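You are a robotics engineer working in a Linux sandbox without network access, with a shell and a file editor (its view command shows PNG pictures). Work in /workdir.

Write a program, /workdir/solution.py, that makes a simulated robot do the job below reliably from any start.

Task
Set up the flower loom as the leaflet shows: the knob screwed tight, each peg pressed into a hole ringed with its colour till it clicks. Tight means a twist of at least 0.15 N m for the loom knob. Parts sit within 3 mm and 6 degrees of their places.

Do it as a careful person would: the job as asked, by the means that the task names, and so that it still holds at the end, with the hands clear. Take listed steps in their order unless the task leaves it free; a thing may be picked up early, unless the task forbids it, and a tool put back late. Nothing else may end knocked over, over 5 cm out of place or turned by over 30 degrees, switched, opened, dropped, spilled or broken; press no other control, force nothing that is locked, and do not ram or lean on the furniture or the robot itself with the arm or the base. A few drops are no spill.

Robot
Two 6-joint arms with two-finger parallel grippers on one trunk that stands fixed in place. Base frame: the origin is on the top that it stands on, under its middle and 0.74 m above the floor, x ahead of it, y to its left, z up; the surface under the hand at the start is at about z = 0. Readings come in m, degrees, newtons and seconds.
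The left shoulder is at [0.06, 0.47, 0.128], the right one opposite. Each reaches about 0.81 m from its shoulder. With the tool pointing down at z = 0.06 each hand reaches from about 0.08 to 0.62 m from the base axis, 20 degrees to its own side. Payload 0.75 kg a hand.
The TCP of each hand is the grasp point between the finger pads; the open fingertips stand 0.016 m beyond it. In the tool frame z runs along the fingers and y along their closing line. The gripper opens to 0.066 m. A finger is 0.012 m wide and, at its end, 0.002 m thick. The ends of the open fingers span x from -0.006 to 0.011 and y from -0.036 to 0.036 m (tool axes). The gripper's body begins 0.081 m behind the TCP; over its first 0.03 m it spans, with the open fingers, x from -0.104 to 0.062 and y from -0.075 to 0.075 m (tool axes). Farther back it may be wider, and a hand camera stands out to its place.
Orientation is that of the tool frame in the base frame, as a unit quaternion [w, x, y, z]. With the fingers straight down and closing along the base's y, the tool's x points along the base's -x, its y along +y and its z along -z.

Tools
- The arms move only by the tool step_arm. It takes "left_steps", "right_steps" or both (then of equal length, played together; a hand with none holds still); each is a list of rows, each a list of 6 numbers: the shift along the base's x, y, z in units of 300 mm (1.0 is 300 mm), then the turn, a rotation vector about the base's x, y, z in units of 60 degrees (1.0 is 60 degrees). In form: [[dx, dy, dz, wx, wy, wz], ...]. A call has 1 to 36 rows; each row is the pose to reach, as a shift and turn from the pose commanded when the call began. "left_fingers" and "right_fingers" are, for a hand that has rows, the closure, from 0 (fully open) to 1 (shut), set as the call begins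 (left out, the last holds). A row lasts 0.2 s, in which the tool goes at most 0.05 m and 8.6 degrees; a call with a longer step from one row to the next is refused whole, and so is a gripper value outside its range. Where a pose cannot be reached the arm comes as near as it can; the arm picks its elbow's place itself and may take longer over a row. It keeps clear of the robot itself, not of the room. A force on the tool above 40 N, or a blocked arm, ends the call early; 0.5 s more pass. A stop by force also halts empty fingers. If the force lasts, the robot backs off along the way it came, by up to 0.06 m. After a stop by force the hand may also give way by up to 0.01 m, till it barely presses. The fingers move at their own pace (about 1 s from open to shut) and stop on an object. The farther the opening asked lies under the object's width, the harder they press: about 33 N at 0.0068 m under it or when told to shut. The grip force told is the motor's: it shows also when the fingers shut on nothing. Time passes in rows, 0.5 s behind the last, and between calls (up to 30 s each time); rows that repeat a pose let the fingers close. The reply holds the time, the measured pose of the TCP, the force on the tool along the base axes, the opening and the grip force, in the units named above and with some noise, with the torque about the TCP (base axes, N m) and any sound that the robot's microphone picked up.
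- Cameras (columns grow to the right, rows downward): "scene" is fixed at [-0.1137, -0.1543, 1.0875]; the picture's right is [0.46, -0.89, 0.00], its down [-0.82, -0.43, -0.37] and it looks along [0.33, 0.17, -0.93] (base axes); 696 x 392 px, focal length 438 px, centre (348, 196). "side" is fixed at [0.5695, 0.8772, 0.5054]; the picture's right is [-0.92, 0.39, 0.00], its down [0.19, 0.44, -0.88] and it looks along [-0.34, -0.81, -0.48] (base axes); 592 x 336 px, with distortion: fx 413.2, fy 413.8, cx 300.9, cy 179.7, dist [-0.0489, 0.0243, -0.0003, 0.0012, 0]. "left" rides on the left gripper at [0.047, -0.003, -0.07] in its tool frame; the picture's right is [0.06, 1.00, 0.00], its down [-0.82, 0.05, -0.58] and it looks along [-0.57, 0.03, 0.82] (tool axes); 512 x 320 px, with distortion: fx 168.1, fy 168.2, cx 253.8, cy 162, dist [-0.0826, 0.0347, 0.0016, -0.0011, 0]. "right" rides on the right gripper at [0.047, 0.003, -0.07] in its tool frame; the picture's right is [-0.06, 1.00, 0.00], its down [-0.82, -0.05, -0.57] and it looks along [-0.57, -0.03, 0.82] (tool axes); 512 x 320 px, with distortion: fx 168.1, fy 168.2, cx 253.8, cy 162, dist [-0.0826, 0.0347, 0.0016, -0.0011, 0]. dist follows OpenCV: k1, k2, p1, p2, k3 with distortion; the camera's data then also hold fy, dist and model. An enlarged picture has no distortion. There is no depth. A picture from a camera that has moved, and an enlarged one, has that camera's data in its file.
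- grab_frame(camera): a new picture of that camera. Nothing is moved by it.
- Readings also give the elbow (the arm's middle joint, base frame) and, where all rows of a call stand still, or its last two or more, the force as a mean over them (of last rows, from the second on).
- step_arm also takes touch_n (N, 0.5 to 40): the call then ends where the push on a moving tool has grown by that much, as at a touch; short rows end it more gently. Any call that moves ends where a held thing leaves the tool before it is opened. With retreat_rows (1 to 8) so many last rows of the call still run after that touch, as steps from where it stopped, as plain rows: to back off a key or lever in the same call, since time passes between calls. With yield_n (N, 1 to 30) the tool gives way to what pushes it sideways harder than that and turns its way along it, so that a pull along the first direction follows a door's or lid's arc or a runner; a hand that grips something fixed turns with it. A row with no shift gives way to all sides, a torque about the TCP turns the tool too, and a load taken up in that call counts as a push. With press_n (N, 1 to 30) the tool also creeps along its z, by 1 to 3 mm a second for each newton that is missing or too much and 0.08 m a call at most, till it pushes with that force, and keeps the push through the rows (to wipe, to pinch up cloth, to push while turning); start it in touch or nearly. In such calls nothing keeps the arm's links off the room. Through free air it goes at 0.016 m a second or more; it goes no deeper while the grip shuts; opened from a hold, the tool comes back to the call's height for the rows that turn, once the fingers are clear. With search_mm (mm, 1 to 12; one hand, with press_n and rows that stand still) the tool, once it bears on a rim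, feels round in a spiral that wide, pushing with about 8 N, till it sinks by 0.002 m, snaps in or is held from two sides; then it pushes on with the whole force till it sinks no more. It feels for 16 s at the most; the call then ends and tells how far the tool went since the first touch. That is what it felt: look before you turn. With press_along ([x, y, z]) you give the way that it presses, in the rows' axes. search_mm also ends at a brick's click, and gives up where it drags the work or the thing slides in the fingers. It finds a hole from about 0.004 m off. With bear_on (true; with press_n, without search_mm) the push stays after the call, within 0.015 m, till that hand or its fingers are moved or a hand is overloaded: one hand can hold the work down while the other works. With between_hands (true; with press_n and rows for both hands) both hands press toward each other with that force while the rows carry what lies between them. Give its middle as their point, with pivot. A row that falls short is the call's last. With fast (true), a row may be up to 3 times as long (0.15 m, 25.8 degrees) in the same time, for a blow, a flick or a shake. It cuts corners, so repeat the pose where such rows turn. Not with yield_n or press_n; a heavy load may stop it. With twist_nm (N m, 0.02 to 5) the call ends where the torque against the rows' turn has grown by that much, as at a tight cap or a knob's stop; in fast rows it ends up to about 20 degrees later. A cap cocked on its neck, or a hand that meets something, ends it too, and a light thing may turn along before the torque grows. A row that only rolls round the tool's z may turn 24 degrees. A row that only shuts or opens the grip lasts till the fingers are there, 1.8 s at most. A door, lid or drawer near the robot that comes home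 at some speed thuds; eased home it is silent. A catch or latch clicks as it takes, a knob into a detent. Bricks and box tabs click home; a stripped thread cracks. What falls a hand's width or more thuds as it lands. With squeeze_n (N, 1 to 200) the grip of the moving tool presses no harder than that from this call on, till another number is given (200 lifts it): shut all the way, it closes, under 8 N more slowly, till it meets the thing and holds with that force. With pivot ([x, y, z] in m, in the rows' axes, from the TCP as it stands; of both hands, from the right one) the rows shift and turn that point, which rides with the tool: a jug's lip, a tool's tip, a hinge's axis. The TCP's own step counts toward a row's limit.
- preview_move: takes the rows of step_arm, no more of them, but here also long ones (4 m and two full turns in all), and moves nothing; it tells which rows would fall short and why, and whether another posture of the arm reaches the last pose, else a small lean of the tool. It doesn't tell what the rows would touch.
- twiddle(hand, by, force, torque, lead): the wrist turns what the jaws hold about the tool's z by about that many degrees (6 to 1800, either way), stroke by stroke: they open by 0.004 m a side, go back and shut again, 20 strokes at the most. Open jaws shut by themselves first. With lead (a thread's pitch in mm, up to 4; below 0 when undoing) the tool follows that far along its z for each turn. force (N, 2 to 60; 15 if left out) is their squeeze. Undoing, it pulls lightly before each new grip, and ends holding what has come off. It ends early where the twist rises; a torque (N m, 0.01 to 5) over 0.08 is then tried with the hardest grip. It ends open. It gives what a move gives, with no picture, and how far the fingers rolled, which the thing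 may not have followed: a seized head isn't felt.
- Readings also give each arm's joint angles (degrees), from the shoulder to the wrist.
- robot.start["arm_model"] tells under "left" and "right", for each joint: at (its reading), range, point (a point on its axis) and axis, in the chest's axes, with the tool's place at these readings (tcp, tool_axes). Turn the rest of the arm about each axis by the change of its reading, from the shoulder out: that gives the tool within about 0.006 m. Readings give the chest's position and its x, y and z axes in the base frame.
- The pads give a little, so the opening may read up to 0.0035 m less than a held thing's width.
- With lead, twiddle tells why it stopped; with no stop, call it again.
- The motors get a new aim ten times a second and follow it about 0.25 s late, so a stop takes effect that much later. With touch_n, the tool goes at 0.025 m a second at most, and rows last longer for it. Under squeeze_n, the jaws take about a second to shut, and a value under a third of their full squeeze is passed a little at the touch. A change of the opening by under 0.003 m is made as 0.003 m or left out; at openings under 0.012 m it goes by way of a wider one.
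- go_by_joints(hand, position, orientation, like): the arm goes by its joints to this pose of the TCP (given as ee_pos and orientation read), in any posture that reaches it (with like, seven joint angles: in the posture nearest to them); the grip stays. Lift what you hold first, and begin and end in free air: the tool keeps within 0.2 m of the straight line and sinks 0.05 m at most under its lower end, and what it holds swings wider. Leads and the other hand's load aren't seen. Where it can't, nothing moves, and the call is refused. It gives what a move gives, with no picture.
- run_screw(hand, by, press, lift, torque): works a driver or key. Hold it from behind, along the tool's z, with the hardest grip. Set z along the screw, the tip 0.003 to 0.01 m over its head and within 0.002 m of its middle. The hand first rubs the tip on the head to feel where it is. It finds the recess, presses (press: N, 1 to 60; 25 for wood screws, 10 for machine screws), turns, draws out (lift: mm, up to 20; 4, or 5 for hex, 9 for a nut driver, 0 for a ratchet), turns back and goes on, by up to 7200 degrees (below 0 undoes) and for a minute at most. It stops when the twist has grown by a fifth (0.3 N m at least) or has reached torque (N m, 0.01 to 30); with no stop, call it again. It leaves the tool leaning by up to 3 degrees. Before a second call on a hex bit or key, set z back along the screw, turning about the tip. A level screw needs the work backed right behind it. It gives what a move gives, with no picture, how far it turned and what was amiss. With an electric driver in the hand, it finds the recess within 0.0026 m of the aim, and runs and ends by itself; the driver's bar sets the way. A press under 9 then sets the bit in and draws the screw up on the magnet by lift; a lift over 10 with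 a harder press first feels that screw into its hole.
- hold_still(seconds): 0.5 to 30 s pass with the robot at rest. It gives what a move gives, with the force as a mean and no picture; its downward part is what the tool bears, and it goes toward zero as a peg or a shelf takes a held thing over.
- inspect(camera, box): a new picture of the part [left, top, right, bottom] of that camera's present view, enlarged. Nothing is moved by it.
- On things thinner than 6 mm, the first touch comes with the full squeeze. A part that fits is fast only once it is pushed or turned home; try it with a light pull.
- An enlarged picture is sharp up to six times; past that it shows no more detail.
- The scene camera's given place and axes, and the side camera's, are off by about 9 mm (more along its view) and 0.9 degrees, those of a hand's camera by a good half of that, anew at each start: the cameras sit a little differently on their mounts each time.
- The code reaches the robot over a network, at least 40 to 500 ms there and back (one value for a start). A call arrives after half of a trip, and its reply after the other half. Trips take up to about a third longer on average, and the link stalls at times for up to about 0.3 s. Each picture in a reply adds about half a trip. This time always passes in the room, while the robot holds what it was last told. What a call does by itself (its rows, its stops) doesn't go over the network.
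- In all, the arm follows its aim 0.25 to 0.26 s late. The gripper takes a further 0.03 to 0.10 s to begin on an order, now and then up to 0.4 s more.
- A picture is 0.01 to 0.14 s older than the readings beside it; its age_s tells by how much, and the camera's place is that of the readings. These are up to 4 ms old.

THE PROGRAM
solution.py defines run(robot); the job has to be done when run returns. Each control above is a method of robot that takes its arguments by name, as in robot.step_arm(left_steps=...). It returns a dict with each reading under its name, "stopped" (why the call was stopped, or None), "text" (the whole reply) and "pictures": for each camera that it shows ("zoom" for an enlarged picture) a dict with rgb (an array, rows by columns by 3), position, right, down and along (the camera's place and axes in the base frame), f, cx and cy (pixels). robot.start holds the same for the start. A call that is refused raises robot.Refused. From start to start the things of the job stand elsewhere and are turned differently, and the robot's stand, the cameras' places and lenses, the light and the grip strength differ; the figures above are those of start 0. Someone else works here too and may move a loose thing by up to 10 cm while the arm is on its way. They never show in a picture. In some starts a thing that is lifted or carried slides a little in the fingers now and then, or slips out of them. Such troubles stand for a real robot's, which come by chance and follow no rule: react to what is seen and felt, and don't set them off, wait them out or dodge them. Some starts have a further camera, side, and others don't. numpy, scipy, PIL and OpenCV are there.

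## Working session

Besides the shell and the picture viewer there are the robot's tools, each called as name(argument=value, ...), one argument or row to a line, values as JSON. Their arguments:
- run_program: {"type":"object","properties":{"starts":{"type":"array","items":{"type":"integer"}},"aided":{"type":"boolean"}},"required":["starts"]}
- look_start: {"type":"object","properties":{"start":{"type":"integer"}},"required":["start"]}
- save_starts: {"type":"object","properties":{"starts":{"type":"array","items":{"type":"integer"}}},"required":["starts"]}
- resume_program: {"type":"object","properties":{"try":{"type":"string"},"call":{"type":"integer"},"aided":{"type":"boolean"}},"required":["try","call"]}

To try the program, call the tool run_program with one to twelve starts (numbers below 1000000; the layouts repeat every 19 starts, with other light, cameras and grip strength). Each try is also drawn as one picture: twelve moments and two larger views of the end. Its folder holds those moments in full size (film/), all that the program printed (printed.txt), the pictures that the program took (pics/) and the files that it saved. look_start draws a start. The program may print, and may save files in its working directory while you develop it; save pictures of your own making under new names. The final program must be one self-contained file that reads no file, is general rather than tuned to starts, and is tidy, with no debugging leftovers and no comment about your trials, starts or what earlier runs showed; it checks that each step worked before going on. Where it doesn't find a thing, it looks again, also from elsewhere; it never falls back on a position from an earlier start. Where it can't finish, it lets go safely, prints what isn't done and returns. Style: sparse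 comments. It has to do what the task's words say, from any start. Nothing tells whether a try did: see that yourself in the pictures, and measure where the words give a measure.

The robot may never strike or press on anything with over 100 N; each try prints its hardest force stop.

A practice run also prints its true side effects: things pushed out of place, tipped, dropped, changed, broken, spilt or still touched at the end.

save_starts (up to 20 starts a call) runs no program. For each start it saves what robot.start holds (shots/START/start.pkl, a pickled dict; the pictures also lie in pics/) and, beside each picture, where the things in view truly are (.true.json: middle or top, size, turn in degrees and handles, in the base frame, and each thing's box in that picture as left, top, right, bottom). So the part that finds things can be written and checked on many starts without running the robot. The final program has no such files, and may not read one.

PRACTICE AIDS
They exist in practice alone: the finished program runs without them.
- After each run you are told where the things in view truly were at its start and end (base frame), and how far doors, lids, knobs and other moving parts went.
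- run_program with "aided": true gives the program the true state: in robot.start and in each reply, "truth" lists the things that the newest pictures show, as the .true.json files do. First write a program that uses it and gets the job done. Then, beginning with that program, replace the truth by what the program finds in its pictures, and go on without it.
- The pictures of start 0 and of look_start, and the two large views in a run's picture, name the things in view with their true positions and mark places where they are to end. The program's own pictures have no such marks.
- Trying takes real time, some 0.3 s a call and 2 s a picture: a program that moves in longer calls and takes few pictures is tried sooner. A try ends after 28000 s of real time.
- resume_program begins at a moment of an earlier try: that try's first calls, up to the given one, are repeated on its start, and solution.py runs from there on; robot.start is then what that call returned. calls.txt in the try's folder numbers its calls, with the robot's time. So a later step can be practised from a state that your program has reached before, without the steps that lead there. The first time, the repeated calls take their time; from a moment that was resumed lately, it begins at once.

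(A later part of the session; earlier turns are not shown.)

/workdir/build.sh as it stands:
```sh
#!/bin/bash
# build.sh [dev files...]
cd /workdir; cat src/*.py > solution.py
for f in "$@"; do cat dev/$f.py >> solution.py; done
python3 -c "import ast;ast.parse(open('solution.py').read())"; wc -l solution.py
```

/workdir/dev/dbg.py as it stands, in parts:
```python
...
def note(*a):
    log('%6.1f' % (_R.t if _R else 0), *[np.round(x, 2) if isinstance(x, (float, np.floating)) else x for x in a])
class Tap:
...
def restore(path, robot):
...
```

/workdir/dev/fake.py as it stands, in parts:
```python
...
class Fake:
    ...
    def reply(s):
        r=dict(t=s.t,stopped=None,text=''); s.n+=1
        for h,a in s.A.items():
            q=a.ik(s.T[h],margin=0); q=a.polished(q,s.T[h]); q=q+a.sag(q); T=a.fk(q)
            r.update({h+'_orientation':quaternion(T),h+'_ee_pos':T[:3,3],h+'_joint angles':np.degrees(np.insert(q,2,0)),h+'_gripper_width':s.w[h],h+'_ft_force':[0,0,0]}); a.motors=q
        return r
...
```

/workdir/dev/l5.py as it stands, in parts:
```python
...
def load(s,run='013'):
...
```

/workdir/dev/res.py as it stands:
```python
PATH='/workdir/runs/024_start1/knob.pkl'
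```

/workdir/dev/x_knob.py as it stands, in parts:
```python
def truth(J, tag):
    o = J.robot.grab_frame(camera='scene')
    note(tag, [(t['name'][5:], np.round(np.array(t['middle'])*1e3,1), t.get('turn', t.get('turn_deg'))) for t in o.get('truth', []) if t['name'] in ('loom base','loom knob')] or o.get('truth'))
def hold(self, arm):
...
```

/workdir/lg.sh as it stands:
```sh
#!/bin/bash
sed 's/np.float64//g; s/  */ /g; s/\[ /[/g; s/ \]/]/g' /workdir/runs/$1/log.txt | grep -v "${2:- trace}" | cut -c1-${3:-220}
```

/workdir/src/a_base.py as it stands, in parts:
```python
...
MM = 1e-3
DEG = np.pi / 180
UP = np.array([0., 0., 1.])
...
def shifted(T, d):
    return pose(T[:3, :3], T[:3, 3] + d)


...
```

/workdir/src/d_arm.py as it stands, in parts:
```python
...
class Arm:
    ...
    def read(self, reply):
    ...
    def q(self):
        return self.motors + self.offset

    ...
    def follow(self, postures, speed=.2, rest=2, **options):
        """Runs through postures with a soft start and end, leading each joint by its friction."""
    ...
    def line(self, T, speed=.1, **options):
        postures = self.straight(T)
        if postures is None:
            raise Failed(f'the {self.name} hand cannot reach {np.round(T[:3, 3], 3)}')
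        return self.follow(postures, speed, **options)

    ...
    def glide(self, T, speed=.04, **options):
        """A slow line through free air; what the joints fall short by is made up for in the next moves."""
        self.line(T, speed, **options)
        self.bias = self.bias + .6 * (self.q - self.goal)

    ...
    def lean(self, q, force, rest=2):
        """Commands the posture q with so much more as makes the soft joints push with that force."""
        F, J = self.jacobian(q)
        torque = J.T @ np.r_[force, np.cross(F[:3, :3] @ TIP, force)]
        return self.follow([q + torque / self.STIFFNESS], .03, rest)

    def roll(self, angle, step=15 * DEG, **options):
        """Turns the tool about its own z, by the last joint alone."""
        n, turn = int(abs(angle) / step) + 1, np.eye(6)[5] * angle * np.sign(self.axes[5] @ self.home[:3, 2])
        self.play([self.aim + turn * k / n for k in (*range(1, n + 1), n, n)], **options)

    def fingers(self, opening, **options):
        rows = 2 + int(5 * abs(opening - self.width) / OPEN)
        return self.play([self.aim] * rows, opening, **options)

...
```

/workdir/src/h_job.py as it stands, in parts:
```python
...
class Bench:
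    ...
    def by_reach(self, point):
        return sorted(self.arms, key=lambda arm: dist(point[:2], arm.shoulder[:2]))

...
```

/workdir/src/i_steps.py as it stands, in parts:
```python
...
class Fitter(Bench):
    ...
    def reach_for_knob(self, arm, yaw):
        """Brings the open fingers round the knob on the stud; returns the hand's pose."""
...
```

```bash
cd /workdir && cat src/j_pegs.py src/k_run.py
```

```text
# ---------------------------------------------------------------- pegs

PIN, HEAD = 11 * MM, 4.5 * MM
LEANS = np.array([15, 25, 35, 43]) * DEG


def head_grasp(lean):
    """The hand, in the frame of a peg that it holds from behind by the head."""
    R = rot([0, -lean, 0])
    return pose(R, UP * HEAD - R @ (TIP - UP * 7.5 * MM))


def spun(T, x):
    """The same peg, with its frame's x towards that direction."""
    return pose(axes(x, T[:3, 2]), T[:3, 3])


def peg_grasps(P, lean):
    """Ways to take a peg, as (drawback, hand's pose, opening, gap to the peg, kind); the drawbacks count like mm of room."""
    axis, ways = P[:3, 2], []
    if abs(axis[2]) > .7:
        top = P if axis[2] < 0 else PEG.at(PEG.middle(P), -axis)
        for yaw, opening in itertools.product(np.arange(12) * np.pi / 6, (26, 19)):
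            ways.append((0, spun(top, polar(1, yaw)) @ head_grasp(lean), opening, opening / 2 - 6, 'head' if axis[2] < 0 else 'any'))
    if abs(axis[2]) < .85:
        down = axes(UP, axis)[:, 0] * -1
        for flip, roll, lean, s, depth, (opening, aside) in itertools.product(
                (1, -1), (0, 12, -12, 25, -25), (0, 15, -15, 30, -30), (25, 22.5, 16, 30), (4.5, 3),
                ((24, 0), (18, 0), (14, 0), (18, 2.5), (18, -2.5), (13, .7), (13, -.7))):
            R = axes(-axis * flip, rot(axis * roll * DEG) @ down)
            tip = apply(P, UP * s * MM) + R @ [0, aside * MM, depth * MM]
            R = R @ rot([0, lean * DEG, 0])
            fit = flip > 0 and 22 < s < 26 and lean > -20
            drawback = abs(roll) / 25 + abs(lean) / 25 + abs(s - 25) / 8 + (4.5 - depth) / 2 + abs(aside) / 5 + (0 if fit else 2.5)
            ways.append((drawback, pose(R, tip - R @ TIP), opening, opening / 2 - abs(aside) - 4.4, 'shaft' if fit else 'any'))
        for flip, lean, aside, opening in itertools.product((1, -1), (0, 15, -15, 28, -28), (0, 2, -2), (60, 54)):
            R = axes(np.cross(axis * flip, down), down) @ rot([0, lean * DEG, 0])
            tip = PEG.middle(P) + R @ [aside * MM, 0, 4 * MM]
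            ways.append((3 + abs(lean) / 25 + abs(aside) / 4, pose(R, tip - R @ TIP), opening, opening / 2 - 24, 'ends'))
    return ways


class Pegger(Fitter):
    def holes(self, colour):
        """The empty holes of a colour, as (wheel, number)."""
        return [(wheel, k) for wheel in self.wheels for k in np.flatnonzero(wheel.tints == colour) if (wheel, k) not in self.seated]

    def peg_seat(self, hole, yaw=0.):
        wheel, k = hole
        return pose(rot(UP * yaw) @ DOWN, apply(self.wheels[wheel].T, wheel.holes[k]) + UP * (PEG.length - PIN))

    def plan_hole(self, arm, colour, grasps):
        """An empty hole, the peg's turn in it and the number of the first of the grasps that serves."""
        blocks = self.obstacles()
        for hole in sorted(self.holes(colour), key=lambda hole: dist(self.peg_seat(hole)[:2, 3], arm.shoulder[:2])):
            facing = np.arctan2(*(self.peg_seat(hole)[:3, 3] - arm.shoulder)[1::-1])
            for margin, (k, G), swing in itertools.product((9 * DEG, 3 * DEG), enumerate(grasps), (0, 20, -20, 40, -40, 70, -70)):
                T = self.peg_seat(hole, facing + swing * DEG) @ G
                if all(arm.ik(shifted(T, UP * h), margin) is not None for h in (0, .06)) and clearance(hand_at(T, 24 * MM), blocks) > 3 * MM:
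                    return hole, facing + swing * DEG, k
        raise Failed(f'the {arm.name} hand cannot reach a {colour} hole')

    def lean_for(self, arm, colour):
        return LEANS[self.plan_hole(arm, colour, [head_grasp(lean) for lean in LEANS])[2]]

    def study_pegs(self, arm, place, radius=.06, levels=(10 * MM, 26 * MM)):
        """Looks at a place from two sides and takes the pegs there anew; returns them."""
        views = self.views_round(arm, place, radius, 2, 24 * DEG, .1 + radius)
        if len(views) < 2:
            raise Failed(f'the {arm.name} hand has no room to look at {np.round(place, 2)}')
        self.trays = [fit_tray(T, views) for T in self.trays]
        inside = lambda point: all(view.shows(point, 14 * MM * view.scale(point)) for view in views)
        old, new = [peg for peg in self.pegs if inside(peg.middle)], []
        self.pegs = [peg for peg in self.pegs if peg not in old]
        for colour in COLOURS:
            known = sorted((peg for peg in old if peg.colour == colour), key=lambda peg: dist(peg.middle, place))
            shots = self.peg_shots(views, colour, self.pegs)
            for T in find_pegs(shots, (.02, .02, .01, 1, .4), [peg.T for peg in known], levels):
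                peg = Thing(PEG, T, colour)
                peg.tries = max([other.tries for other in known if dist(other.middle, peg.middle) < .02], default=0)
                new += [peg] * (inside(peg.middle) or all(dist(other.middle, peg.middle) > .02 for other in self.pegs if other.colour == colour))
        note('pegs', *[f'{p.colour} {p.middle * 1e3} {p.T[:3, 2] * 100}' for p in new], 'before', len(old))
        self.pegs += new
        return new

    def trace_peg(self, peg, T, views, give, reaches=(6 * MM, 2 * MM)):
        shots = self.peg_shots(views, peg.colour, [other for other in self.pegs if other is not peg])
        T, overlap = PEG.trace(T, shots, give, reaches)
        if overlap < .55:
            raise Missed(f'a {peg.colour} peg is not where it should be')
        return T

    def peg_in_hand(self, arm, view=None):
        self.check_hold(arm)
        view = view or arm.look(PEG.middle(arm.T @ arm.grip), .03)
        T = self.trace_peg(arm.held, arm.T @ arm.grip, [view], (2 * MM, 2 * MM, 2 * MM, .15, .15), (8 * MM, 2 * MM))
        note('peg in hand', arm.name, apply(arm.grip, UP * HEAD) * 1e3, arm.grip[:3, 2] * 100, '->', apply(inv(arm.T) @ T, UP * HEAD) * 1e3, (inv(arm.T) @ T)[:3, 2] * 100)
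        arm.grip = inv(arm.T) @ T

    def plan_peg(self, arm, peg):
        """The grasp with the most room for the fingers; loose pegs nearby give way a little."""
        close = lambda blocks: [block for block in blocks if block.gaps(peg.middle[None])[0] < .2]
        loose = close(block for other in self.pegs if other is not peg for block in other.blocks())
        floors = close(block for block in self.grounds() if block.half[0] > .1)
        firm = close(block for block in self.room() + self.grounds() + [b for t in self.things() if t not in self.pegs for b in t.blocks()]
                     if block not in floors and not (block.half[0] > .1 and block.middle[2] < 0))
        rng, best = np.random.default_rng(peg.tries), (-np.inf,)
        lean = self.lean_for(arm, peg.colour) if abs(peg.T[2, 2]) > .7 else 0
        ways = [(drawback + rng.uniform(0, .8 * (peg.tries - 1)), *way) for drawback, *way in peg_grasps(peg.T, lean)]
        for drawback, G, opening, gap, kind in sorted(ways, key=lambda way: way[0] - min(way[3], 4)):
            if min(gap, 4) - drawback <= best[0]:
                break
            balls = hand_at(G, opening * MM)
            room = min(gap, 4, clearance(balls, firm) / MM, clearance(balls, loose) / MM + 1, 3 * clearance(balls, floors) / MM + 7)
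            if room - drawback > best[0] and all(arm.ik(T, 4 * DEG) is not None for T in (G, backed(G, .045), shifted(G, UP * .05))):
                best = room - drawback, G, opening * MM, kind, room, drawback
        if best[0] < -12:
            raise Failed(f'a {peg.colour} peg is out of reach')
        note('plan', best[3], best[2] * 1e3, best[4:], 'tool z', best[1][:3, 2] * 100)
        return best[1:4]

    def take_peg(self, arm, peg):
        """Takes up a peg; returns the kind of grasp."""
        G, opening, kind = self.plan_peg(arm, peg)
        self.move(arm, backed(G, .04), opening=opening, rest=3)
        T = self.trace_peg(peg, peg.T, [arm.look(peg.middle, .035)], (4 * MM, 4 * MM, .5 * MM, .1, .02))
        note('hover', (PEG.middle(T) - peg.middle) * 1e3, T[:3, 2] * 100)
        G, peg.T = T @ inv(peg.T) @ G, T
        widths = dict(shaft=(5, 12.5), head=(6, 13), ends=(42, 50), any=(3, 13))[kind]
        self.take(arm, peg, G, opening, widths, 14 * MM, 1.3 * MM if opening > 20 * MM else .9 * MM, 14 if kind == 'ends' else 200)
        arm.line(shifted(arm.T, (-peg.T[:3, 2] if kind == 'head' else UP) * .04), .06)
        self.check_hold(arm)
        return kind

    def free_spots(self, arm):
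        """Places on the table or a tray with nothing near them, the nearest first."""
        patch = np.vstack([polar(r, np.arange(12) * np.pi / 6, 3 * MM) for r in (8 * MM, 20 * MM, 32 * MM, 42 * MM)])
        blocks = self.obstacles()
        spots = np.array(list(itertools.product(np.arange(.06, .5, .02), np.arange(.1, .46, .02) * arm.side, (0, 6 * MM))))
        for spot in sorted(spots, key=lambda spot: dist(spot, arm.T[:3, 3])):
            gaps = np.min([block.gaps(spot + patch) for block in blocks], 0)
            if .24 < dist(spot[:2], arm.shoulder[:2]) < .5 and gaps.min() > 0 and gaps.max() < 6 * MM:
                yield spot

    def lay_down(self, arm):
        """Lays the held peg on a free spot."""
        axis = arm.grip[:3, 2]
        lean = min(np.arange(-40, 41, 2) * DEG, key=lambda lean: abs((rot([0, lean, 0]) @ axis)[2]) + abs(lean) / 20)
        for spot, swing in itertools.product(itertools.islice(self.free_spots(arm), 12), (0, 60, -60, 120, -120, 180)):
            T = pose(rot(UP * (np.arctan2(*(spot - arm.shoulder)[1::-1]) + swing * DEG)) @ DOWN @ rot([0, lean, 0]))
            balls = np.vstack([hand_at(T, arm.width), np.c_[apply(T @ arm.grip, PEG.balls[:, :3]), PEG.balls[:, 3]]])
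            T = shifted(T, spot - PEG.middle(T @ arm.grip) * [1, 1, 0] + UP * (MM - (balls[:, 2] - balls[:, 3]).min()))
            if arm.ik(T) is not None and self.fits(arm, shifted(T, UP * .04), .015, self.obstacles()) is not None:
                self.move(arm, shifted(T, UP * .04))
                arm.glide(shifted(T, UP * .012))
                arm.line(T, .03)
                return self.release(arm, min(arm.width + 14 * MM, OPEN))
        raise Failed('there is no free spot for a peg')

    def meetings(self, giver, lean):
        """Poses of the peg in which it can pass from hand to hand, the best first."""
        taker, key = self.other(giver), (giver.name, lean)
        if key not in self.known_meetings:
            options = []
            for x, y, z, yaw, dip, spin in itertools.product((.18, .26, .34), (.02, .1, .18), (.13, .17), range(0, 141, 20),
                                                             (20, 35, 50, 65), (-50, -25, 0, 25, 50)):
                axis = polar(np.cos(dip * DEG), yaw * DEG * giver.side, -np.sin(dip * DEG))
                P = pose(rot(axis * spin * DEG) @ axes(-UP, axis), np.array([x, y * giver.side, z]) - axis * 25 * MM)
                postures = [giver.ik(P @ pose(axes([0, 0, -1], [1, 0, 0]), UP * 25 * MM)), taker.ik(P @ head_grasp(lean))]
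                if all(q is not None and q[4] > 38 * DEG for q in postures):
                    cost = sum(.5 * abs(q[3]) + .2 * abs(q[5]) + .5 * abs(q[4] - 80 * DEG) + 30 * (arm.stretch(q) - .37) ** 2 for arm, q in zip((giver, taker), postures))
                    options.append((cost + 8 * z - 5 * min(dist(P[:2, 3], self.base[:2, 3]), .17), P))
            self.known_meetings[key] = [P for _, P in sorted(options, key=lambda option: option[0])]
        return self.known_meetings[key]

    def plan_meeting(self, giver, lean):
        taker, blocks = self.other(giver), self.obstacles()
        grip = spun(giver.grip, UP)
        for P in self.meetings(giver, lean):
            T, G = P @ inv(grip), P @ head_grasp(lean)
            given = [self.fits(giver, backed(T, gap), .02, blocks) for gap in (0, .04)]
            taken = [self.fits(taker, backed(G, gap), .02, blocks) for gap in (-.005, .045)]
            if all(q is not None and q[4] > 30 * DEG for q in given + taken):
                if between(giver.balls(given[0])[HAND_BODY], taker.balls(taken[0])[HAND_BODY]) > 10 * MM:
                    return T
        raise Failed('the hands cannot meet')

    def pass_peg(self, giver):
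        """The other hand takes the peg, which this one holds by its shaft, by the head."""
        taker, peg = self.other(giver), giver.held
        lean = self.lean_for(taker, peg.colour)
        self.move(giver, self.plan_meeting(giver, lean), rest=3)
        self.peg_in_hand(giver)
        if abs(giver.grip[0, 2]) < .75 or apply(inv(giver.grip), TIP - UP * 4.5 * MM)[2] < 20 * MM:
            raise Failed('a peg lies badly in the fingers')
        peg.T = giver.T @ spun(giver.grip, UP)
        self.move(taker, backed(peg.T @ head_grasp(lean), .045), opening=26 * MM, rest=3)
        views = []
        for gap, give in ((.02, .008), (None, .003)):
            views.append(taker.look(peg.middle, .03))
            for side in (1, -1):
                views[-1].hidden |= views[-1].hull(hand_at(giver.T, giver.width)[(HAND[:, 4] == side) & (HAND[:, 2] > -.03), :3] + peg.T[:3, 3] - (giver.T @ giver.grip)[:3, 3])
            T = self.trace_peg(peg, peg.T, views, (give, give, give, .04, .04), (12 * MM, 5 * MM, 2 * MM) if gap else (3 * MM, 1.5 * MM))
            note('taker sees', apply(inv(peg.T), T[:3, 3]) * 1e3, peg.T[:3, :3].T @ T[:3, 2] * 100)
            peg.T = T
            if gap:
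                taker.glide(backed(peg.T @ head_grasp(lean), gap), rest=3)
        self.take(taker, peg, peg.T @ head_grasp(lean), 26 * MM, (6, 13), 9 * MM, lead=False)
        giver.held = None
        giver.fingers(26 * MM)
        giver.line(backed(giver.T, .04))
        return taker

    def press_in(self, arm, T, forces):
        """Pushes the hand down to T, harder and harder till there is a click."""
        q = arm.polished(arm.ik(T, DEG), T)
        for force in forces:
            if 'snap' in arm.heard:
                break
            arm.lean(q, -force * UP, rest=3)
            note('  press', force, (arm.T - T)[:3, 3] * 1e3, arm.force, arm.width * 1e3, arm.heard)
        return 'snap' in arm.heard

    def seat_peg(self, arm):
        peg = arm.held
        self.peg_in_hand(arm)
        if arm.grip[2, 2] < .6:
            raise Failed('a peg lies badly in the fingers')
        hole, yaw, _ = self.plan_hole(arm, peg.colour, [inv(spun(arm.grip, [1, 0, 0]))])
        over = lambda height: shifted(self.peg_seat(hole, yaw), UP * (PIN + height)) @ inv(spun(arm.grip, [1, 0, 0]))
        self.move(arm, over(.047), rest=3)
        self.follow_loom(arm.look(apply(self.peg_seat(hole), UP * PEG.length), .07))
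        arm.glide(over(.022), .06, rest=3)
        view = arm.look(apply(self.peg_seat(hole), UP * 18 * MM), .045)
        self.follow_loom(view, .8)
        self.peg_in_hand(arm, view)
        seat, arm.grip, arm.heard = self.peg_seat(hole, yaw), spun(arm.grip, [1, 0, 0]), ''
        self.set_on(arm, seat, PIN, UP * PEG.length, [3 * MM], GROPING[:7], 5 * MM)
        T = shifted(arm.T, UP * (seat - arm.T @ arm.grip)[2, 3])
        clicked = self.press_in(arm, T, (7, 12, 17, 22))
        note('seated', hole[0].name, hole[1], clicked, (apply(arm.T @ arm.grip, UP * PEG.length) - apply(seat, UP * PEG.length)) * 1e3)
        self.release(arm, 24 * MM)
        if not clicked:
            raise Failed('a peg did not click')
        peg.T = seat
        self.pegs.remove(peg)
        self.seated[hole] = peg

    def fit_peg(self, colour):
        """Puts in one peg of that colour; one that lies awkwardly is first laid down elsewhere."""
        for _ in range(8):
            loose = [peg for peg in self.pegs if peg.colour == colour]
            if not loose:
                break
            place = min(loose, key=lambda peg: (peg.tries, -peg.middle[2])).middle
            arm = self.by_reach(place)[0]
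            found = [peg for peg in self.study_pegs(arm, place) if peg.colour == colour and dist(peg.middle, place) < .025]
            if not found:
                self.study_pegs(arm, place, .13)
                continue
            peg = min(found, key=lambda peg: dist(peg.middle, place))
            peg.tries += 1
            try:
                kind = self.take_peg(arm, peg)
            except Missed:
                continue
            if kind in ('head', 'shaft'):
                return self.seat_peg(arm if kind == 'head' else self.pass_peg(arm))
            self.lay_down(arm)
            peg.tries = 0
        raise Failed(f'no loose {colour} peg was found that can be taken')


# ---------------------------------------------------------------- the job

class Job(Pegger):
    def missing(self):
        count = lambda colour: sum(peg.colour == colour for peg in [*self.pegs, *self.seated.values()])
        return self.knob is None or any(count(colour) < 4 for colour in COLOURS)

    def look_round(self):
        """Takes stock of the table; looks from more places while something is missing."""
        tried = [(peg.middle, peg.tries) for peg in self.pegs]
        views = [] if self.calibrated else self.prepare()
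        self.calibrated = True
        for places in SURVEYS:
            if not views or places is not SURVEYS[0]:
                views += [view for arm in self.arms for view in self.survey(arm, places)]
            try:
                self.take_stock(views)
            except Failed:
                if places is SURVEYS[-1]:
                    raise
                continue
            if self.mounted:
                arm = self.by_reach(self.base[:3, 3])[0]
                self.study_loom(arm)
                self.study_pegs(arm, self.base[:3, 3] + UP * WHEEL_TOP, .13, (WHEEL_TOP + 6 * MM, PLATE_TOP + 6 * MM, 6 * MM))
            if not self.missing():
                break
        for peg in self.pegs:
            peg.tries = max([tries for middle, tries in tried if dist(middle, peg.middle) < .015], default=0)
        note('stock', [sum(p.colour == c for p in self.pegs) for c in COLOURS], self.knob and self.knob.middle * 1e3)
        self.unsure = False

    def check_pegs(self):
        """Looks whether every peg still stands in its hole."""
        views = self.study_loom(self.by_reach(self.base[:3, 3])[0])
        for hole, peg in list(self.seated.items()):
            shares = [PEG.overlap(shifted(peg.T, UP * PIN), [(view, view.mask(peg.colour))]) for view in views]
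            note('check', hole[0].name, hole[1], np.array(shares) * 100)
            if max(shares) < .35:
                del self.seated[hole]
                raise Failed(f'a {peg.colour} peg is not in its hole')
        self.checked = True

    def steps(self):
        """What is still to do, in the leaflet's order."""
        steps = [(f'put on the {wheel.name}', self.mount_wheel, wheel) for wheel in (RING, DISC) if self.wheels.get(wheel) not in self.mounted]
        steps += [('put on the knob', self.set_knob)] * (self.knob not in self.mounted)
        steps += [('screw the knob tight', self.tighten_knob)] * (not self.tight)
        for colour in COLOURS:
            done = sum(peg.colour == colour for peg in self.seated.values())
            steps += [(f'press in {colour} peg {k + 1}', self.fit_peg, colour) for k in range(done, 4)]
        return steps + [('check the pegs', self.check_pegs)] * (not self.checked)

    def put_back(self, arm):
        if arm.held.part is PEG:
            return self.lay_down(arm)
        T = arm.held.T @ inv(arm.grip)
        self.move(arm, shifted(T, UP * .05), speed=.1)
        arm.glide(shifted(T, UP * .015))
        arm.line(T, .03)
        self.release(arm, 44 * MM)

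    def set_down_here(self, arm):
        """Lowers the hand till it meets something, and lets go."""
        T = arm.T
        while arm.T[2, 3] < T[2, 3] + 7 * MM and T[2, 3] > .02 and arm.straight(shifted(T, -UP * 8 * MM)):
            T = shifted(T, -UP * 8 * MM)
            arm.line(T, .04)
        self.release(arm, min(arm.width + 14 * MM, OPEN))

    def withdraw(self, arm):
        if arm.held:
            arm.fingers(0)
            arm.held = arm.held if arm.width > arm.clasp / 2 else None
        if not arm.held:
            arm.fingers(min(arm.width + 12 * MM, OPEN), squeeze_n=200)
        ways = [shifted(arm.T, UP * .04), backed(arm.T, .04)]
        for T in ways if arm.held else ways[::-1]:
            if not arm.parked and arm.straight(T):
                return arm.line(T, .06)

    def clear_hands(self):
        """Puts down what the hands hold, and takes them out of the way."""
        holding = lambda action: lambda arm: arm.held and action(arm)
        for action in (self.withdraw, holding(self.put_back), holding(self.set_down_here), self.park):
            for arm in sorted(self.arms, key=lambda arm: bool(arm.held)):
                try:
                    action(arm)
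                except (Failed, self.robot.Refused) as trouble:
                    print(f'While clearing the hands: {trouble}.')

    def work(self):
        failures = Counter()
        while self.steps():
            name, action, *what = self.steps()[0]
            try:
                if self.unsure:
                    self.look_round()
                note('STEP', name)
                action(*what)
                checkpoint(self, name)
            except Exception as trouble:
                print(f'Could not {name} yet: {trouble}.')
                explain(trouble)
                failures[name] += 1
                self.unsure = True
                self.clear_hands()
                if failures[name] == 6:
                    return
        self.clear_hands()


def run(robot):
    job = Job(robot)
    job.work()
    undone = [name for name, *_ in job.steps()]
    print('Not done: ' + '; '.join(undone) + '.' if undone else 'The loom is set up.')
```

```bash
cd /workdir && python3 - <<'E'
import json
d=json.load(open([f for f in __import__('glob').glob('shots/1/pics/*scene.true.json')][0]))
for t in (d if isinstance(d,list) else d.get('things',d)):
    if 'peg' not in t['name']: print(t)
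E
grep -n "stroke\|wrench\|STEP\|STOPPED" runs/024_start1/log.txt | sed 's/np.float64//g; s/  */ /g' | head -50
```

```text
{'name': 'loom base', 'centre': [0.293, -0.001, 0.035], 'size': [0.196, 0.196, 0.07], 'yaw': 27.0, 'tilt': 0, 'foot_top_z': [0.0, 0.07], 'box': [317, 133, 404, 218]}
{'name': 'loom ring', 'centre': [0.413, 0.32, 0.013], 'size': [0.176, 0.176, 0.014], 'yaw': -90.0, 'tilt': 0, 'foot_top_z': [0.006, 0.02], 'box': [227, 83, 287, 142]}
{'name': 'loom disc', 'centre': [0.421, -0.233, 0.021], 'size': [0.112, 0.112, 0.03], 'yaw': -147.0, 'tilt': 0, 'foot_top_z': [0.006, 0.036], 'box': [429, 145, 463, 169]}
{'name': 'loom knob', 'centre': [0.24, -0.405, 0.013], 'size': [0.028, 0.028, 0.02], 'yaw': -12.0, 'tilt': 19, 'foot_top_z': [-0.001, 0.028], 'box': [494, 219, 506, 230]}
3: 164.5 STEP put on the ring
22: 257.6 STEP put on the disc
46: 321.6 STEP put on the knob
62: 411.9 STEP screw the knob tight
65: 430.6 stroke 1 27.5 [ 1. -0.7 -3.8] 0.03
66: 444.6 stroke 2 27.5 [ 1. -3.6 -5.5] 0.09
67: 458.4 stroke 3 27.5 [ 0.1 -0.8 4.4] 0.06
68: 470.8 STOPPED step_arm stopped in row 8 (right hand): the held thing left the tool; the commanded pose is now the measured one
71: 495.0 stroke 5 27.4 [ 1.4 -0.6 -2.6] 0.05
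72: 509.1 stroke 6 27.5 [ 1.1 -2.8 -5.2] 0.05
73: 523.2 stroke 7 27.4 [-0.7 -0.6 -1.8] -0.01
74: 535.2 STOPPED step_arm stopped in row 5 (right hand): the held thing left the tool; the commanded pose is now the measured one
77: 558.0 stroke 9 27.4 [ 1.1 0. -3.4] 0.03
78: 567.5 wrench [0. 0. 5.8 0.8 1.7 1.6] 
79: 583.3 stroke 10 27.7 [ 1.9 -1.8 2.2] 0.07
80: 592.5 wrench [0. 0. 7.7 9.7 1.1 4.8] 
81: 608.4 stroke 11 27.6 [ 1.7 -1.1 -2. ] 0.07
82: 617.8 wrench [0. 0. 4.7 7.3 1.7 7.4] 
83: 633.5 stroke 12 27.7 [ 1. -1.1 -0.3] 0.02
84: 654.6 wrench [ 0. 0. 15.6 14.3 16.6 9.3 16.5 10.7 19. 11.7 16.3 16.4 7.9 10.7] 
85: 670.6 stroke 13 27.7 [ 0.6 -0.6 2.7] 0.07
86: 691.6 wrench [ 0. 0. 20.4 17.9 17.9 16.8 14.5 13.8 18.3 20.2 10.9 12.9 11.2 12.1] 
87: 707.6 stroke 14 27.6 [-0.5 2. 4.5] 0.1
88: 728.5 wrench [ 0. 0. 14. 19.4 18.9 16.7 11.9 13.9 18.8 23.7 15.5 11.5 15.6 11.3] 
89: 744.4 stroke 15 27.7 [ 2.5 -1.3 3. ] 0.11
90: 765.6 wrench [ 0. 0. 9.8 13.2 13.3 11.4 13. 9.6 8.2 6.9 12.6 12.2 6.8 9.3] 
91: 781.5 stroke 16 27.7 [ 0.5 -0.9 0.3] 0.08
92: 802.5 wrench [ 0. 0. 7.5 12.5 10.2 16.9 15.9 13.9 14.8 17.5 14.3 15.6 12.4 14.1] 
93: 814.6 STOPPED step_arm stopped in row 6 (right hand): the held thing left the tool; the commanded pose is now the measured one
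96: 840.8 stroke 18 27.7 [ 2.1 -2.7 -2.8] 0.05
97: 862.2 wrench [ 0. 0. 11.4 10.4 18.2 15.4 4.2 15.1 13. 13.7 17. 19.5 15.3 15. ] 
110:1097.5 STEP screw the knob tight
113:1117.6 stroke 19 27.5 [ 1.5 0.2 -4.7] 0.1
114:1127.2 wrench [ 0. 0. 13.3 11.5 28.5 30.1] 
120:1138.1 STEP press in purple peg 1
135:1188.6 STEP press in purple peg 2
154:1258.1 STEP press in purple peg 3
174:1334.0 STEP press in purple peg 4
193:1407.3 STEP press in red peg 1
197:1436.2 STOPPED step_arm stopped in row 4 (left hand): the force on the tool passed its limit at 53 N (the readings are from after the stop); the commanded pose is now the measured one
206:1670.3 STEP press in red peg 1
225:1749.8 STEP press in red peg 2
242:2044.5 STEP press in red peg 2
272:2329.2 STEP press in red peg 2
291:2512.5 STEP press in red peg 2
310:2596.3 STEP press in red peg 3
320:2751.1 STEP press in red peg 3
346:2902.7 STEP press in red peg 4
350:2936.9 STOPPED step_arm stopped in row 4 (left hand): the force on the tool passed its limit at 52 N (the readings are from after the stop); the commanded pose is now the measured one
359:3166.8 STEP press in red peg 4
```

```bash
cd /workdir && python3 - <<'E'
s=open('dev/x_knob.py').read()
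s=s.replace("np.round(np.array(t['middle'])*1e3,1), t.get('turn', t.get('turn_deg'))","np.round(np.array(t['centre'])*1e3,1), t['yaw']")
open('dev/x_knob.py','w').write(s)
E
./build.sh dbg res x_knob
```

```text
2126 solution.py
```

resume_program(
  try="024_start1",
  call=205,
  aided=true,
)

```text
start 1: the program ran to its end; ended at 737 s after 139 calls; force stops 1, the hardest at 40 N; side effects: none; picture: runs/029_start1/film.png
truly, at the start (base frame, m): loom base middle [0.293, -0.001, 0.035], turned 27.0 degrees; loom ring middle [0.413, 0.32, 0.013], turned -90.0 degrees; loom disc middle [0.421, -0.233, 0.021], turned -147.0 degrees; loom knob middle [0.24, -0.405, 0.013], turned -12.0 degrees; loom peg middle [0.147, -0.26, 0.006], turned 47.0 degrees; loom peg middle [0.285, 0.207, 0.01], turned -76.0 degrees; loom peg middle [0.202, 0.239, 0.006], turned 165.0 degrees; loom peg middle [0.491, -0.355, 0.012], turned 61.0 degrees; loom peg middle [0.24, 0.392, 0.032], turned -90.0 degrees; loom peg middle [0.255, -0.194, 0.012], turned 86.0 degrees; loom peg middle [0.5, -0.398, 0.01], turned -84.0 degrees; loom peg middle [0.297, 0.433, 0.009], turned 135.0 degrees; loom peg middle [0.087, 0.202, 0.006], turned -17.0 degrees; loom peg middle [0.325, -0.176, 0.008], turned 100.0 degrees; loom peg middle [0.258, 0.35, 0.03], turned 91.0 degrees; loom peg middle [0.199, -0.29, 0.006], turned 76.0 degrees
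truly, at the end (base frame, m): loom base middle [0.345, -0.032, 0.035], turned 41.0 degrees; loom ring middle [0.345, -0.032, 0.035], turned -139.0 degrees; loom disc middle [0.345, -0.032, 0.043], turned -139.0 degrees; loom knob middle [0.345, -0.032, 0.074], turned -125.0 degrees; loom peg middle [0.147, -0.26, 0.006], turned 47.0 degrees; loom peg middle [0.285, 0.207, 0.01], turned -75.0 degrees; loom peg middle [0.202, 0.239, 0.006], turned 165.0 degrees; loom peg middle [0.491, -0.355, 0.012], turned 61.0 degrees; loom peg middle [0.24, 0.392, 0.032], turned -90.0 degrees; loom peg middle [0.255, -0.193, 0.012], turned 86.0 degrees; loom peg middle [0.5, -0.398, 0.01], turned -85.0 degrees; loom peg middle [0.297, 0.433, 0.009], turned 135.0 degrees; loom peg middle [0.087, 0.202, 0.006], turned -17.0 degrees; loom peg middle [0.33, -0.179, 0.008], turned 73.0 degrees; loom peg middle [0.258, 0.35, 0.03], turned 91.0 degrees; loom peg middle [0.199, -0.29, 0.006], turned 76.0 degrees
```

```bash
cd /workdir && ./lg.sh 029_start1 XXX 260; ls runs/029_start1/film
```

```text
 0.0 start [('base', array([293., -1., 35.]), 27.0), ('knob', array([293., -1., 76.]), 78.0)]
 417.7 trace 11 [12 2 5 12 7 12 7 12 12 12 12 12 12 11 8 12]
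 417.7 follow [-0.4 -0.1 0.2 0. -0.2 0.1]
 422.0 hold [323.2 106.9 31.3] [41.9 7.9 124.4 70.9 28.2 -98.5]
 437.1 touch [0.4 -0.7 1.4] [0.4 1.2 4.3]
 439.5 lean [-1. -0.4 1.2] [5.3 -6.1 21.3]
 439.5 gap -0.02
 451.6 STOPPED step_arm stopped in row 16 (right hand): the force on the tool passed its limit at 40 N (the readings are from after the stop); the commanded pose is now the measured one
 458.1 trace 13 [12 0 4 12 10 12 9 12 12 12 12 12 12 12 10 12]
 458.1 follow [1.3 2.7 -0. 0.1 0. 0.5]
 479.1 stroke 1 27.2 9.9 [-0. -1.5 -3.] [2.4 7.3 5.2 3.] 
 484.4 true [('base', array([302., -2., 35.]), 32.0), ('knob', array([302., -2., 75.]), -131.0)]
 497.9 stroke 2 27.0 9.9 [-5.6 0.5 -4.1] [8.5 44.2 7.7 15.9] 
 503.6 true [('base', array([303., -17., 35.]), 38.0), ('knob', array([303., -17., 74.]), 43.0)]
 518.2 stroke 3 0.0 22.0 [0.3 0.9 1.7] [3.3 38.1 1.6 0.1] 
 524.4 true [('base', array([331., -30., 35.]), 41.0), ('knob', array([331., -30., 74.]), -86.0)]
 539.6 stroke 4 0.0 10.0 [12.4 -3.4 6.7] [2.7 1. 4.6 -2.6] 
 546.0 true [('base', array([331., -30., 35.]), 41.0), ('knob', array([331., -30., 74.]), -88.0)]
 560.7 stroke 5 0.0 16.5 [2.5 -2. 6.3] [-1.5 0.2 2.1 -0.1] 
 567.0 true [('base', array([331., -30., 35.]), 41.0), ('knob', array([331., -30., 74.]), -88.0)]
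 582.0 stroke 6 0.0 9.1 [0.6 -1.9 -4.8] [3.1 78.2 -2.5 -1.8] 
 588.4 true [('base', array([345., -32., 35.]), 41.0), ('knob', array([345., -32., 74.]), -111.0)]
 602.9 stroke 7 0.0 21.6 [2. 1.8 2.6] [3.4 33. 4.1 -1.8] 
 609.1 true [('base', array([345., -32., 35.]), 41.0), ('knob', array([345., -32., 74.]), -111.0)]
 623.7 stroke 8 0.0 21.7 [-0.6 0.8 3.] [5.2 31.9 -4.6 0.5] 
 629.8 true [('base', array([345., -32., 35.]), 41.0), ('knob', array([345., -32., 74.]), -111.0)]
 644.3 stroke 9 0.0 10.1 [0.4 -1. 5.] [3.5 3.9 -1.7 -0.5] 
 650.5 true [('base', array([345., -32., 35.]), 41.0), ('knob', array([345., -32., 74.]), -111.0)]
 665.0 stroke 10 0.0 21.6 [1.9 -0.4 -4.6] [0.9 81.5 5.7 3.1] 
 671.2 true [('base', array([345., -32., 35.]), 41.0), ('knob', array([345., -32., 74.]), -125.0)]
 685.8 stroke 11 0.0 10.0 [1.5 1.8 4.7] [-0.8 33.4 -1.6 4.9] 
 692.2 true [('base', array([345., -32., 35.]), 41.0), ('knob', array([345., -32., 74.]), -125.0)]
 706.8 stroke 12 0.0 22.0 [-0.5 -0.1 4.5] [3.1 31. 1.5 1.3] 
 713.1 true [('base', array([345., -32., 35.]), 41.0), ('knob', array([345., -32., 74.]), -125.0)]
 727.9 stroke 13 0.0 21.9 [-1.4 -0.7 -1.6] [2.5 31.2 2.2 4.9] 
 734.2 true [('base', array([345., -32., 35.]), 41.0), ('knob', array([345., -32., 74.]), -125.0)]
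00_0s.png
01_34s.png
02_60s.png
03_108s.png
04_159s.png
05_263s.png
06_325s.png
07_435s.png
08_546s.png
09_651s.png
10_693s.png
11_737s.png
```

View /workdir/runs/029_start1/film.png

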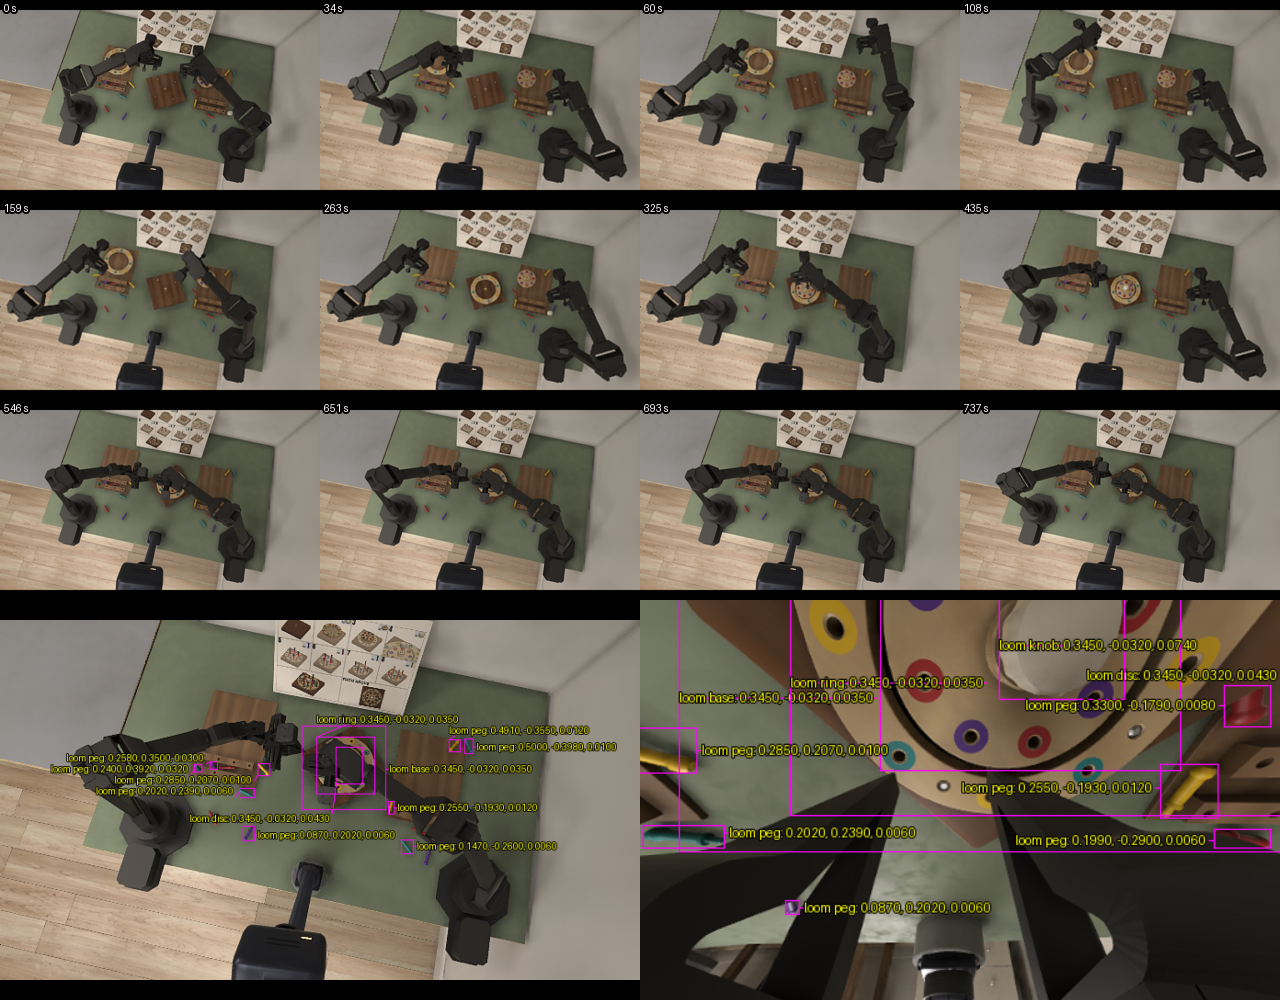

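```bash
cd /workdir && for s in 0 2 3 4 5; do echo "== $s"; grep "stroke\|wrench\|left the tool" runs/024_start$s/log.txt | sed 's/np.float64//g; s/  */ /g' | cut -c1-130 | tail -n +7; done
```

```text
== 0
 420.7 stroke 7 27.8 [ 1.8 -0.2 -1.8] 0.04
 433.9 stroke 8 27.5 [ 0.9 0.1 -3.4] 0.02
 446.1 stroke 9 27.5 [0.3 1.3 0.5] 0.04
 453.9 wrench [0. 0. 7.1 7. 5. 6.1] 
 465.3 STOPPED step_arm stopped in row 4 (left hand): the held thing left the tool; the commanded pose is now the measured one
 484.5 STOPPED step_arm stopped in row 19 (left hand): the held thing left the tool; the commanded pose is now the measured one
 508.7 STOPPED step_arm stopped in row 14 (left hand): the held thing left the tool; the commanded pose is now the measured one
 534.2 stroke 13 27.5 [-6.4 0. -4.8] 0.12
 541.1 wrench [ 0. 0. 14.5 34.8 34.2] 
== 2
 435.6 stroke 7 27.5 [-0.3 1.5 0.4] 0.0
 447.6 stroke 8 27.2 [-0.1 2. -0.7] 0.06
 459.7 stroke 9 27.5 [ 0.2 1.2 -1.7] 0.05
 468.2 wrench [0. 0. 2.1 3.3 1.3 5. ] 
 483.1 STOPPED step_arm stopped in row 19 (right hand): the held thing left the tool; the commanded pose is now the measured one
 515.5 stroke 11 27.5 [-1.2 -0.1 -3.7] 0.04
 534.5 wrench [ 0. 0. -4. 6.1 15. 13.9 15.1 13.9 20. 13.2 17.9 17.8 15.1 13.9] 
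 549.7 stroke 12 27.5 [ 1.5 -1.4 1.4] 0.08
 568.5 wrench [ 0. 0. 6.8 2.2 7.1 14. 17. 17.1 16.8 20.8 23.5 21.3 20.4 19.4] 
 852.9 STOPPED step_arm stopped in row 2 (right hand): the held thing left the tool; the commanded pose is now the measured one
 852.9 FAILED Stopped('the right arm was stopped: stopped in row 2 (right hand): the held thing left the tool; the commanded pose 
== 3
 516.0 stroke 7 27.6 [-1. -1.3 -1.1] 0.13
 528.6 stroke 8 27.6 [-1.7 -0.7 1.5] 0.03
 543.0 stroke 9 27.6 [-0.1 -1.4 3.3] 0.06
 552.8 wrench [0. 0. 0.9 0.9 3.6 1.1] 
 567.0 STOPPED step_arm stopped in row 6 (right hand): the held thing left the tool; the commanded pose is now the measured one
 594.2 stroke 11 25.6 [-5.1 4. -2.3] 0.07
 616.6 wrench [ 0. 0. 9.8 8.6 18.5 22.6 25. 26.9 25.6 6.9 10. 18.1 20.6 13.4] 
 618.8 STOPPED step_arm stopped in row 3 (right hand): the held thing left the tool; the commanded pose is now the measured one
 649.1 stroke 12 27.6 [-0.3 0.1 -2. ] 0.03
 671.3 wrench [ 0. 0. 0.5 11.2 16.1 20.7 22.3 20.4 27.1 20.6 29. 21.6 18.1 18.6] 
== 4
 512.4 stroke 7 27.7 [ 0.2 1.8 -0.7] 0.05
 523.5 stroke 8 27.7 [ 0.6 1.4 -0.9] 0.04
 535.9 stroke 9 27.7 [-0. -5.5 -1.7] 0.06
 543.8 wrench [0. 0. 2.4 2. 0.2 2.5] 
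 557.8 stroke 10 27.7 [ 2.4 -0.7 -0.4] 0.08
 575.0 wrench [ 0. 0. 13.2 20.8 21.8 27.2 20.5 13.3 16.7 16.1 16.9 24.4 21.1 20.7] 
== 5
 463.9 stroke 7 27.3 [-0.2 1.6 5.1] 0.06
 477.7 stroke 8 27.3 [ 1.2 -3.6 1.7] 0.09
 491.6 stroke 9 27.3 [ 0.1 -1.5 -4.6] 0.03
 500.9 wrench [0. 0. 9. 1.6 1. 4.1] 
 516.3 stroke 10 27.6 [0.8 0.3 1.6] 0.02
 536.8 wrench [ 0. 0. 10.9 14.9 15.1 14.8 14.1 17.5 13.5 12.8 11.5 9.5 10.9 7.9] 
 550.8 stroke 11 27.6 [0. 1.9 3.2] 0.04
 571.3 wrench [ 0. 0. 13.7 17.7 18.2 20.6 18.5 25.5 23.5 31.4 21.4 21.3 11.5 16.6] 
```

```bash
cd /workdir && grep -h "saved screw" runs/024_start*/log.txt; cat > dev/x_knob2.py <<'E'
def truth(J, tag):
    o = J.robot.grab_frame(camera='scene')
    note(tag, [(t['name'][5:], np.round(np.array(t['centre'])*1e3,1), t['yaw']) for t in o.get('truth', []) if t['name'] in ('loom base','loom knob')] or o.get('truth'))
def run(robot):
    t = Tap(robot)
    self = J = restore(PATH, t)
    arm = self.by_reach(self.knob.middle)[0]
    yaw = np.arctan2(*(self.knob.middle - arm.shoulder)[1::-1])
    truth(J, 'start')
    for F in (0, 10, 20, 26):
        G = self.reach_for_knob(arm, yaw)
        arm.glide(G)
        arm.fingers(0, squeeze_n=200)
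        f0 = arm.force
        arm.lean(arm.q, -F * UP)
        note('lean', F, f0, arm.force, (arm.T - G)[:3, 3] * 1e3, arm.reply[arm.name+'_finger_force'])
        truth(J, ' before')
        tw, ang = [], []
        q0 = arm.q[5]
        for _ in range(10):
            arm.roll(2 * DEG)
            tw.append(arm.twist * 100); ang.append((arm.q[5] - q0) / DEG)
            if min(tw[-2:]) > 38: break
        note('twist', np.array(tw), np.array(ang), arm.force, arm.heard)
        truth(J, ' after')
        arm.follow([arm.q])
        arm.fingers(40 * MM)
        arm.line(shifted(arm.T, UP * .04))
E
echo "PATH='/workdir/runs/024_start5/screw_the_knob_tight.pkl'" > dev/res.py; ./build.sh dbg res x_knob2
```

```text
 550.1 saved screw_the_knob_tight call 298
1138.1 saved screw_the_knob_tight call 556
 578.7 saved screw_the_knob_tight call 296
 683.0 saved screw_the_knob_tight call 311
 584.4 saved screw_the_knob_tight call 319
 582.3 saved screw_the_knob_tight call 278
2108 solution.py
```

resume_program(
  try="024_start5",
  call=278,
  aided=true,
)

```text
start 5: the program ran to its end; ended at 716 s after 89 calls; force stops 0; side effects: none; picture: runs/030_start5/film.png
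truly, at the start (base frame, m): loom base middle [0.341, -0.008, 0.035], turned 62.0 degrees; loom ring middle [0.41, 0.351, 0.013], turned -2.0 degrees; loom disc middle [0.375, -0.25, 0.021], turned 97.0 degrees; loom knob middle [0.416, -0.401, 0.014], turned -75.0 degrees; loom peg middle [0.155, -0.195, 0.006], turned 119.0 degrees; loom peg middle [0.249, 0.279, 0.024], turned -88.0 degrees; loom peg middle [0.115, 0.351, 0.006], turned 8.0 degrees; loom peg middle [0.479, -0.262, 0.012], turned -111.0 degrees; loom peg middle [0.27, 0.207, 0.006], turned 172.0 degrees; loom peg middle [0.303, -0.348, 0.012], turned 179.0 degrees; loom peg middle [0.267, -0.217, 0.012], turned -10.0 degrees; loom peg middle [0.267, 0.396, 0.012], turned -9.0 degrees; loom peg middle [0.159, 0.239, 0.006], turned -24.0 degrees; loom peg middle [0.242, -0.183, 0.01], turned -165.0 degrees; loom peg middle [0.291, 0.415, 0.012], turned -125.0 degrees; loom peg middle [0.092, -0.283, 0.006], turned -77.0 degrees
truly, at the end (base frame, m): loom base middle [0.34, -0.006, 0.035], turned 61.0 degrees; loom ring middle [0.341, -0.006, 0.035], turned -29.0 degrees; loom disc middle [0.34, -0.006, 0.043], turned 150.0 degrees; loom knob middle [0.34, -0.006, 0.068], turned -5.0 degrees; loom peg middle [0.155, -0.195, 0.006], turned 119.0 degrees; loom peg middle [0.25, 0.279, 0.024], turned -88.0 degrees; loom peg middle [0.115, 0.351, 0.006], turned 8.0 degrees; loom peg middle [0.479, -0.262, 0.012], turned -111.0 degrees; loom peg middle [0.27, 0.207, 0.006], turned 172.0 degrees; loom peg middle [0.303, -0.348, 0.012], turned 179.0 degrees; loom peg middle [0.267, -0.217, 0.012], turned -10.0 degrees; loom peg middle [0.267, 0.396, 0.012], turned -9.0 degrees; loom peg middle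 [0.159, 0.239, 0.006], turned -24.0 degrees; loom peg middle [0.242, -0.183, 0.01], turned -165.0 degrees; loom peg middle [0.291, 0.415, 0.012], turned -125.0 degrees; loom peg middle [0.092, -0.283, 0.006], turned -77.0 degrees
```

```bash
cd /workdir && ./lg.sh 030_start5 trace 260
```

```text
 0.0 start [('base', array([340., -6., 35.]), 61.0), ('knob', array([340., -6., 68.]), -4.0)]
 587.7 follow [0.2 0.2 0.2 0. 0.1 -0.]
 597.1 lean 0 [4.3 5.1 6.9] [2.6 4.7 7.9] [0.6 -0. 0.7] 26.1
 597.1 before [('base', array([340., -6., 35.]), 61.0), ('knob', array([340., -6., 68.]), -4.0)]
 611.6 twist [16.5 23.2 18.1 22.1 20.4 19.6 14.6 13. 18.8 21.8] [0.6 2.6 4.4 6.6 8.4 10.6 12.7 14.8 16.6 18.4] [0.5 1. 3.3] 
 611.6 after [('base', array([340., -6., 35.]), 61.0), ('knob', array([340., -6., 68.]), -4.0)]
 618.9 follow [-0.3 0. -0.2 -0. 0. -0.]
 628.8 lean 10 [1.5 1.8 6.8] [1.6 2.5 15.9] [0.9 0. 2.2] 25.9
 628.8 before [('base', array([340., -6., 35.]), 61.0), ('knob', array([340., -6., 68.]), -4.0)]
 643.4 twist [8.9 9.9 12.7 11. 9.9 10.1 11.9 8.9 13. 16.8] [1.3 3.2 5. 7.1 9.3 11. 13.5 15.6 17.1 18.9] [3.9 7.5 13.6] 
 643.4 after [('base', array([340., -6., 35.]), 61.0), ('knob', array([340., -6., 68.]), -5.0)]
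 650.9 follow [0.1 0. 0. 0. -0. 0.]
 661.7 lean 20 [3.6 4.3 6.6] [-2.4 -4.3 16.3] [0.2 -0.8 -8.5] 25.9
 661.7 before [('base', array([340., -6., 35.]), 61.0), ('knob', array([340., -6., 68.]), -5.0)]
 676.3 twist [10.9 14.7 19.4 24.6 24.6 21.5 12.7 18.5 18.3 22.3] [0.6 2.7 4.6 6.1 8.1 10.3 12.5 14.4 16.5 18.4] [-0.3 -1. 19.2] 
 676.3 after [('base', array([340., -6., 35.]), 61.0), ('knob', array([340., -6., 68.]), -5.0)]
 684.0 follow [-0.3 0. 0.1 0. -0. 0.]
 695.2 lean 26 [-0.3 0. 4.3] [5.4 11.3 32.8] [0.4 -1.3 -8.8] 25.8
 695.2 before [('base', array([340., -6., 35.]), 61.0), ('knob', array([340., -6., 68.]), -5.0)]
 709.6 twist [15.9 16.9 16.8 25.7 31.1 26.9 25.1 14.8 23. 25.] [0.6 2.1 4.5 6.2 7.7 10.1 11.9 14.4 16.3 18.2] [4.4 6. 30.5] 
 709.6 after [('base', array([340., -6., 35.]), 61.0), ('knob', array([340., -6., 68.]), -5.0)]
```

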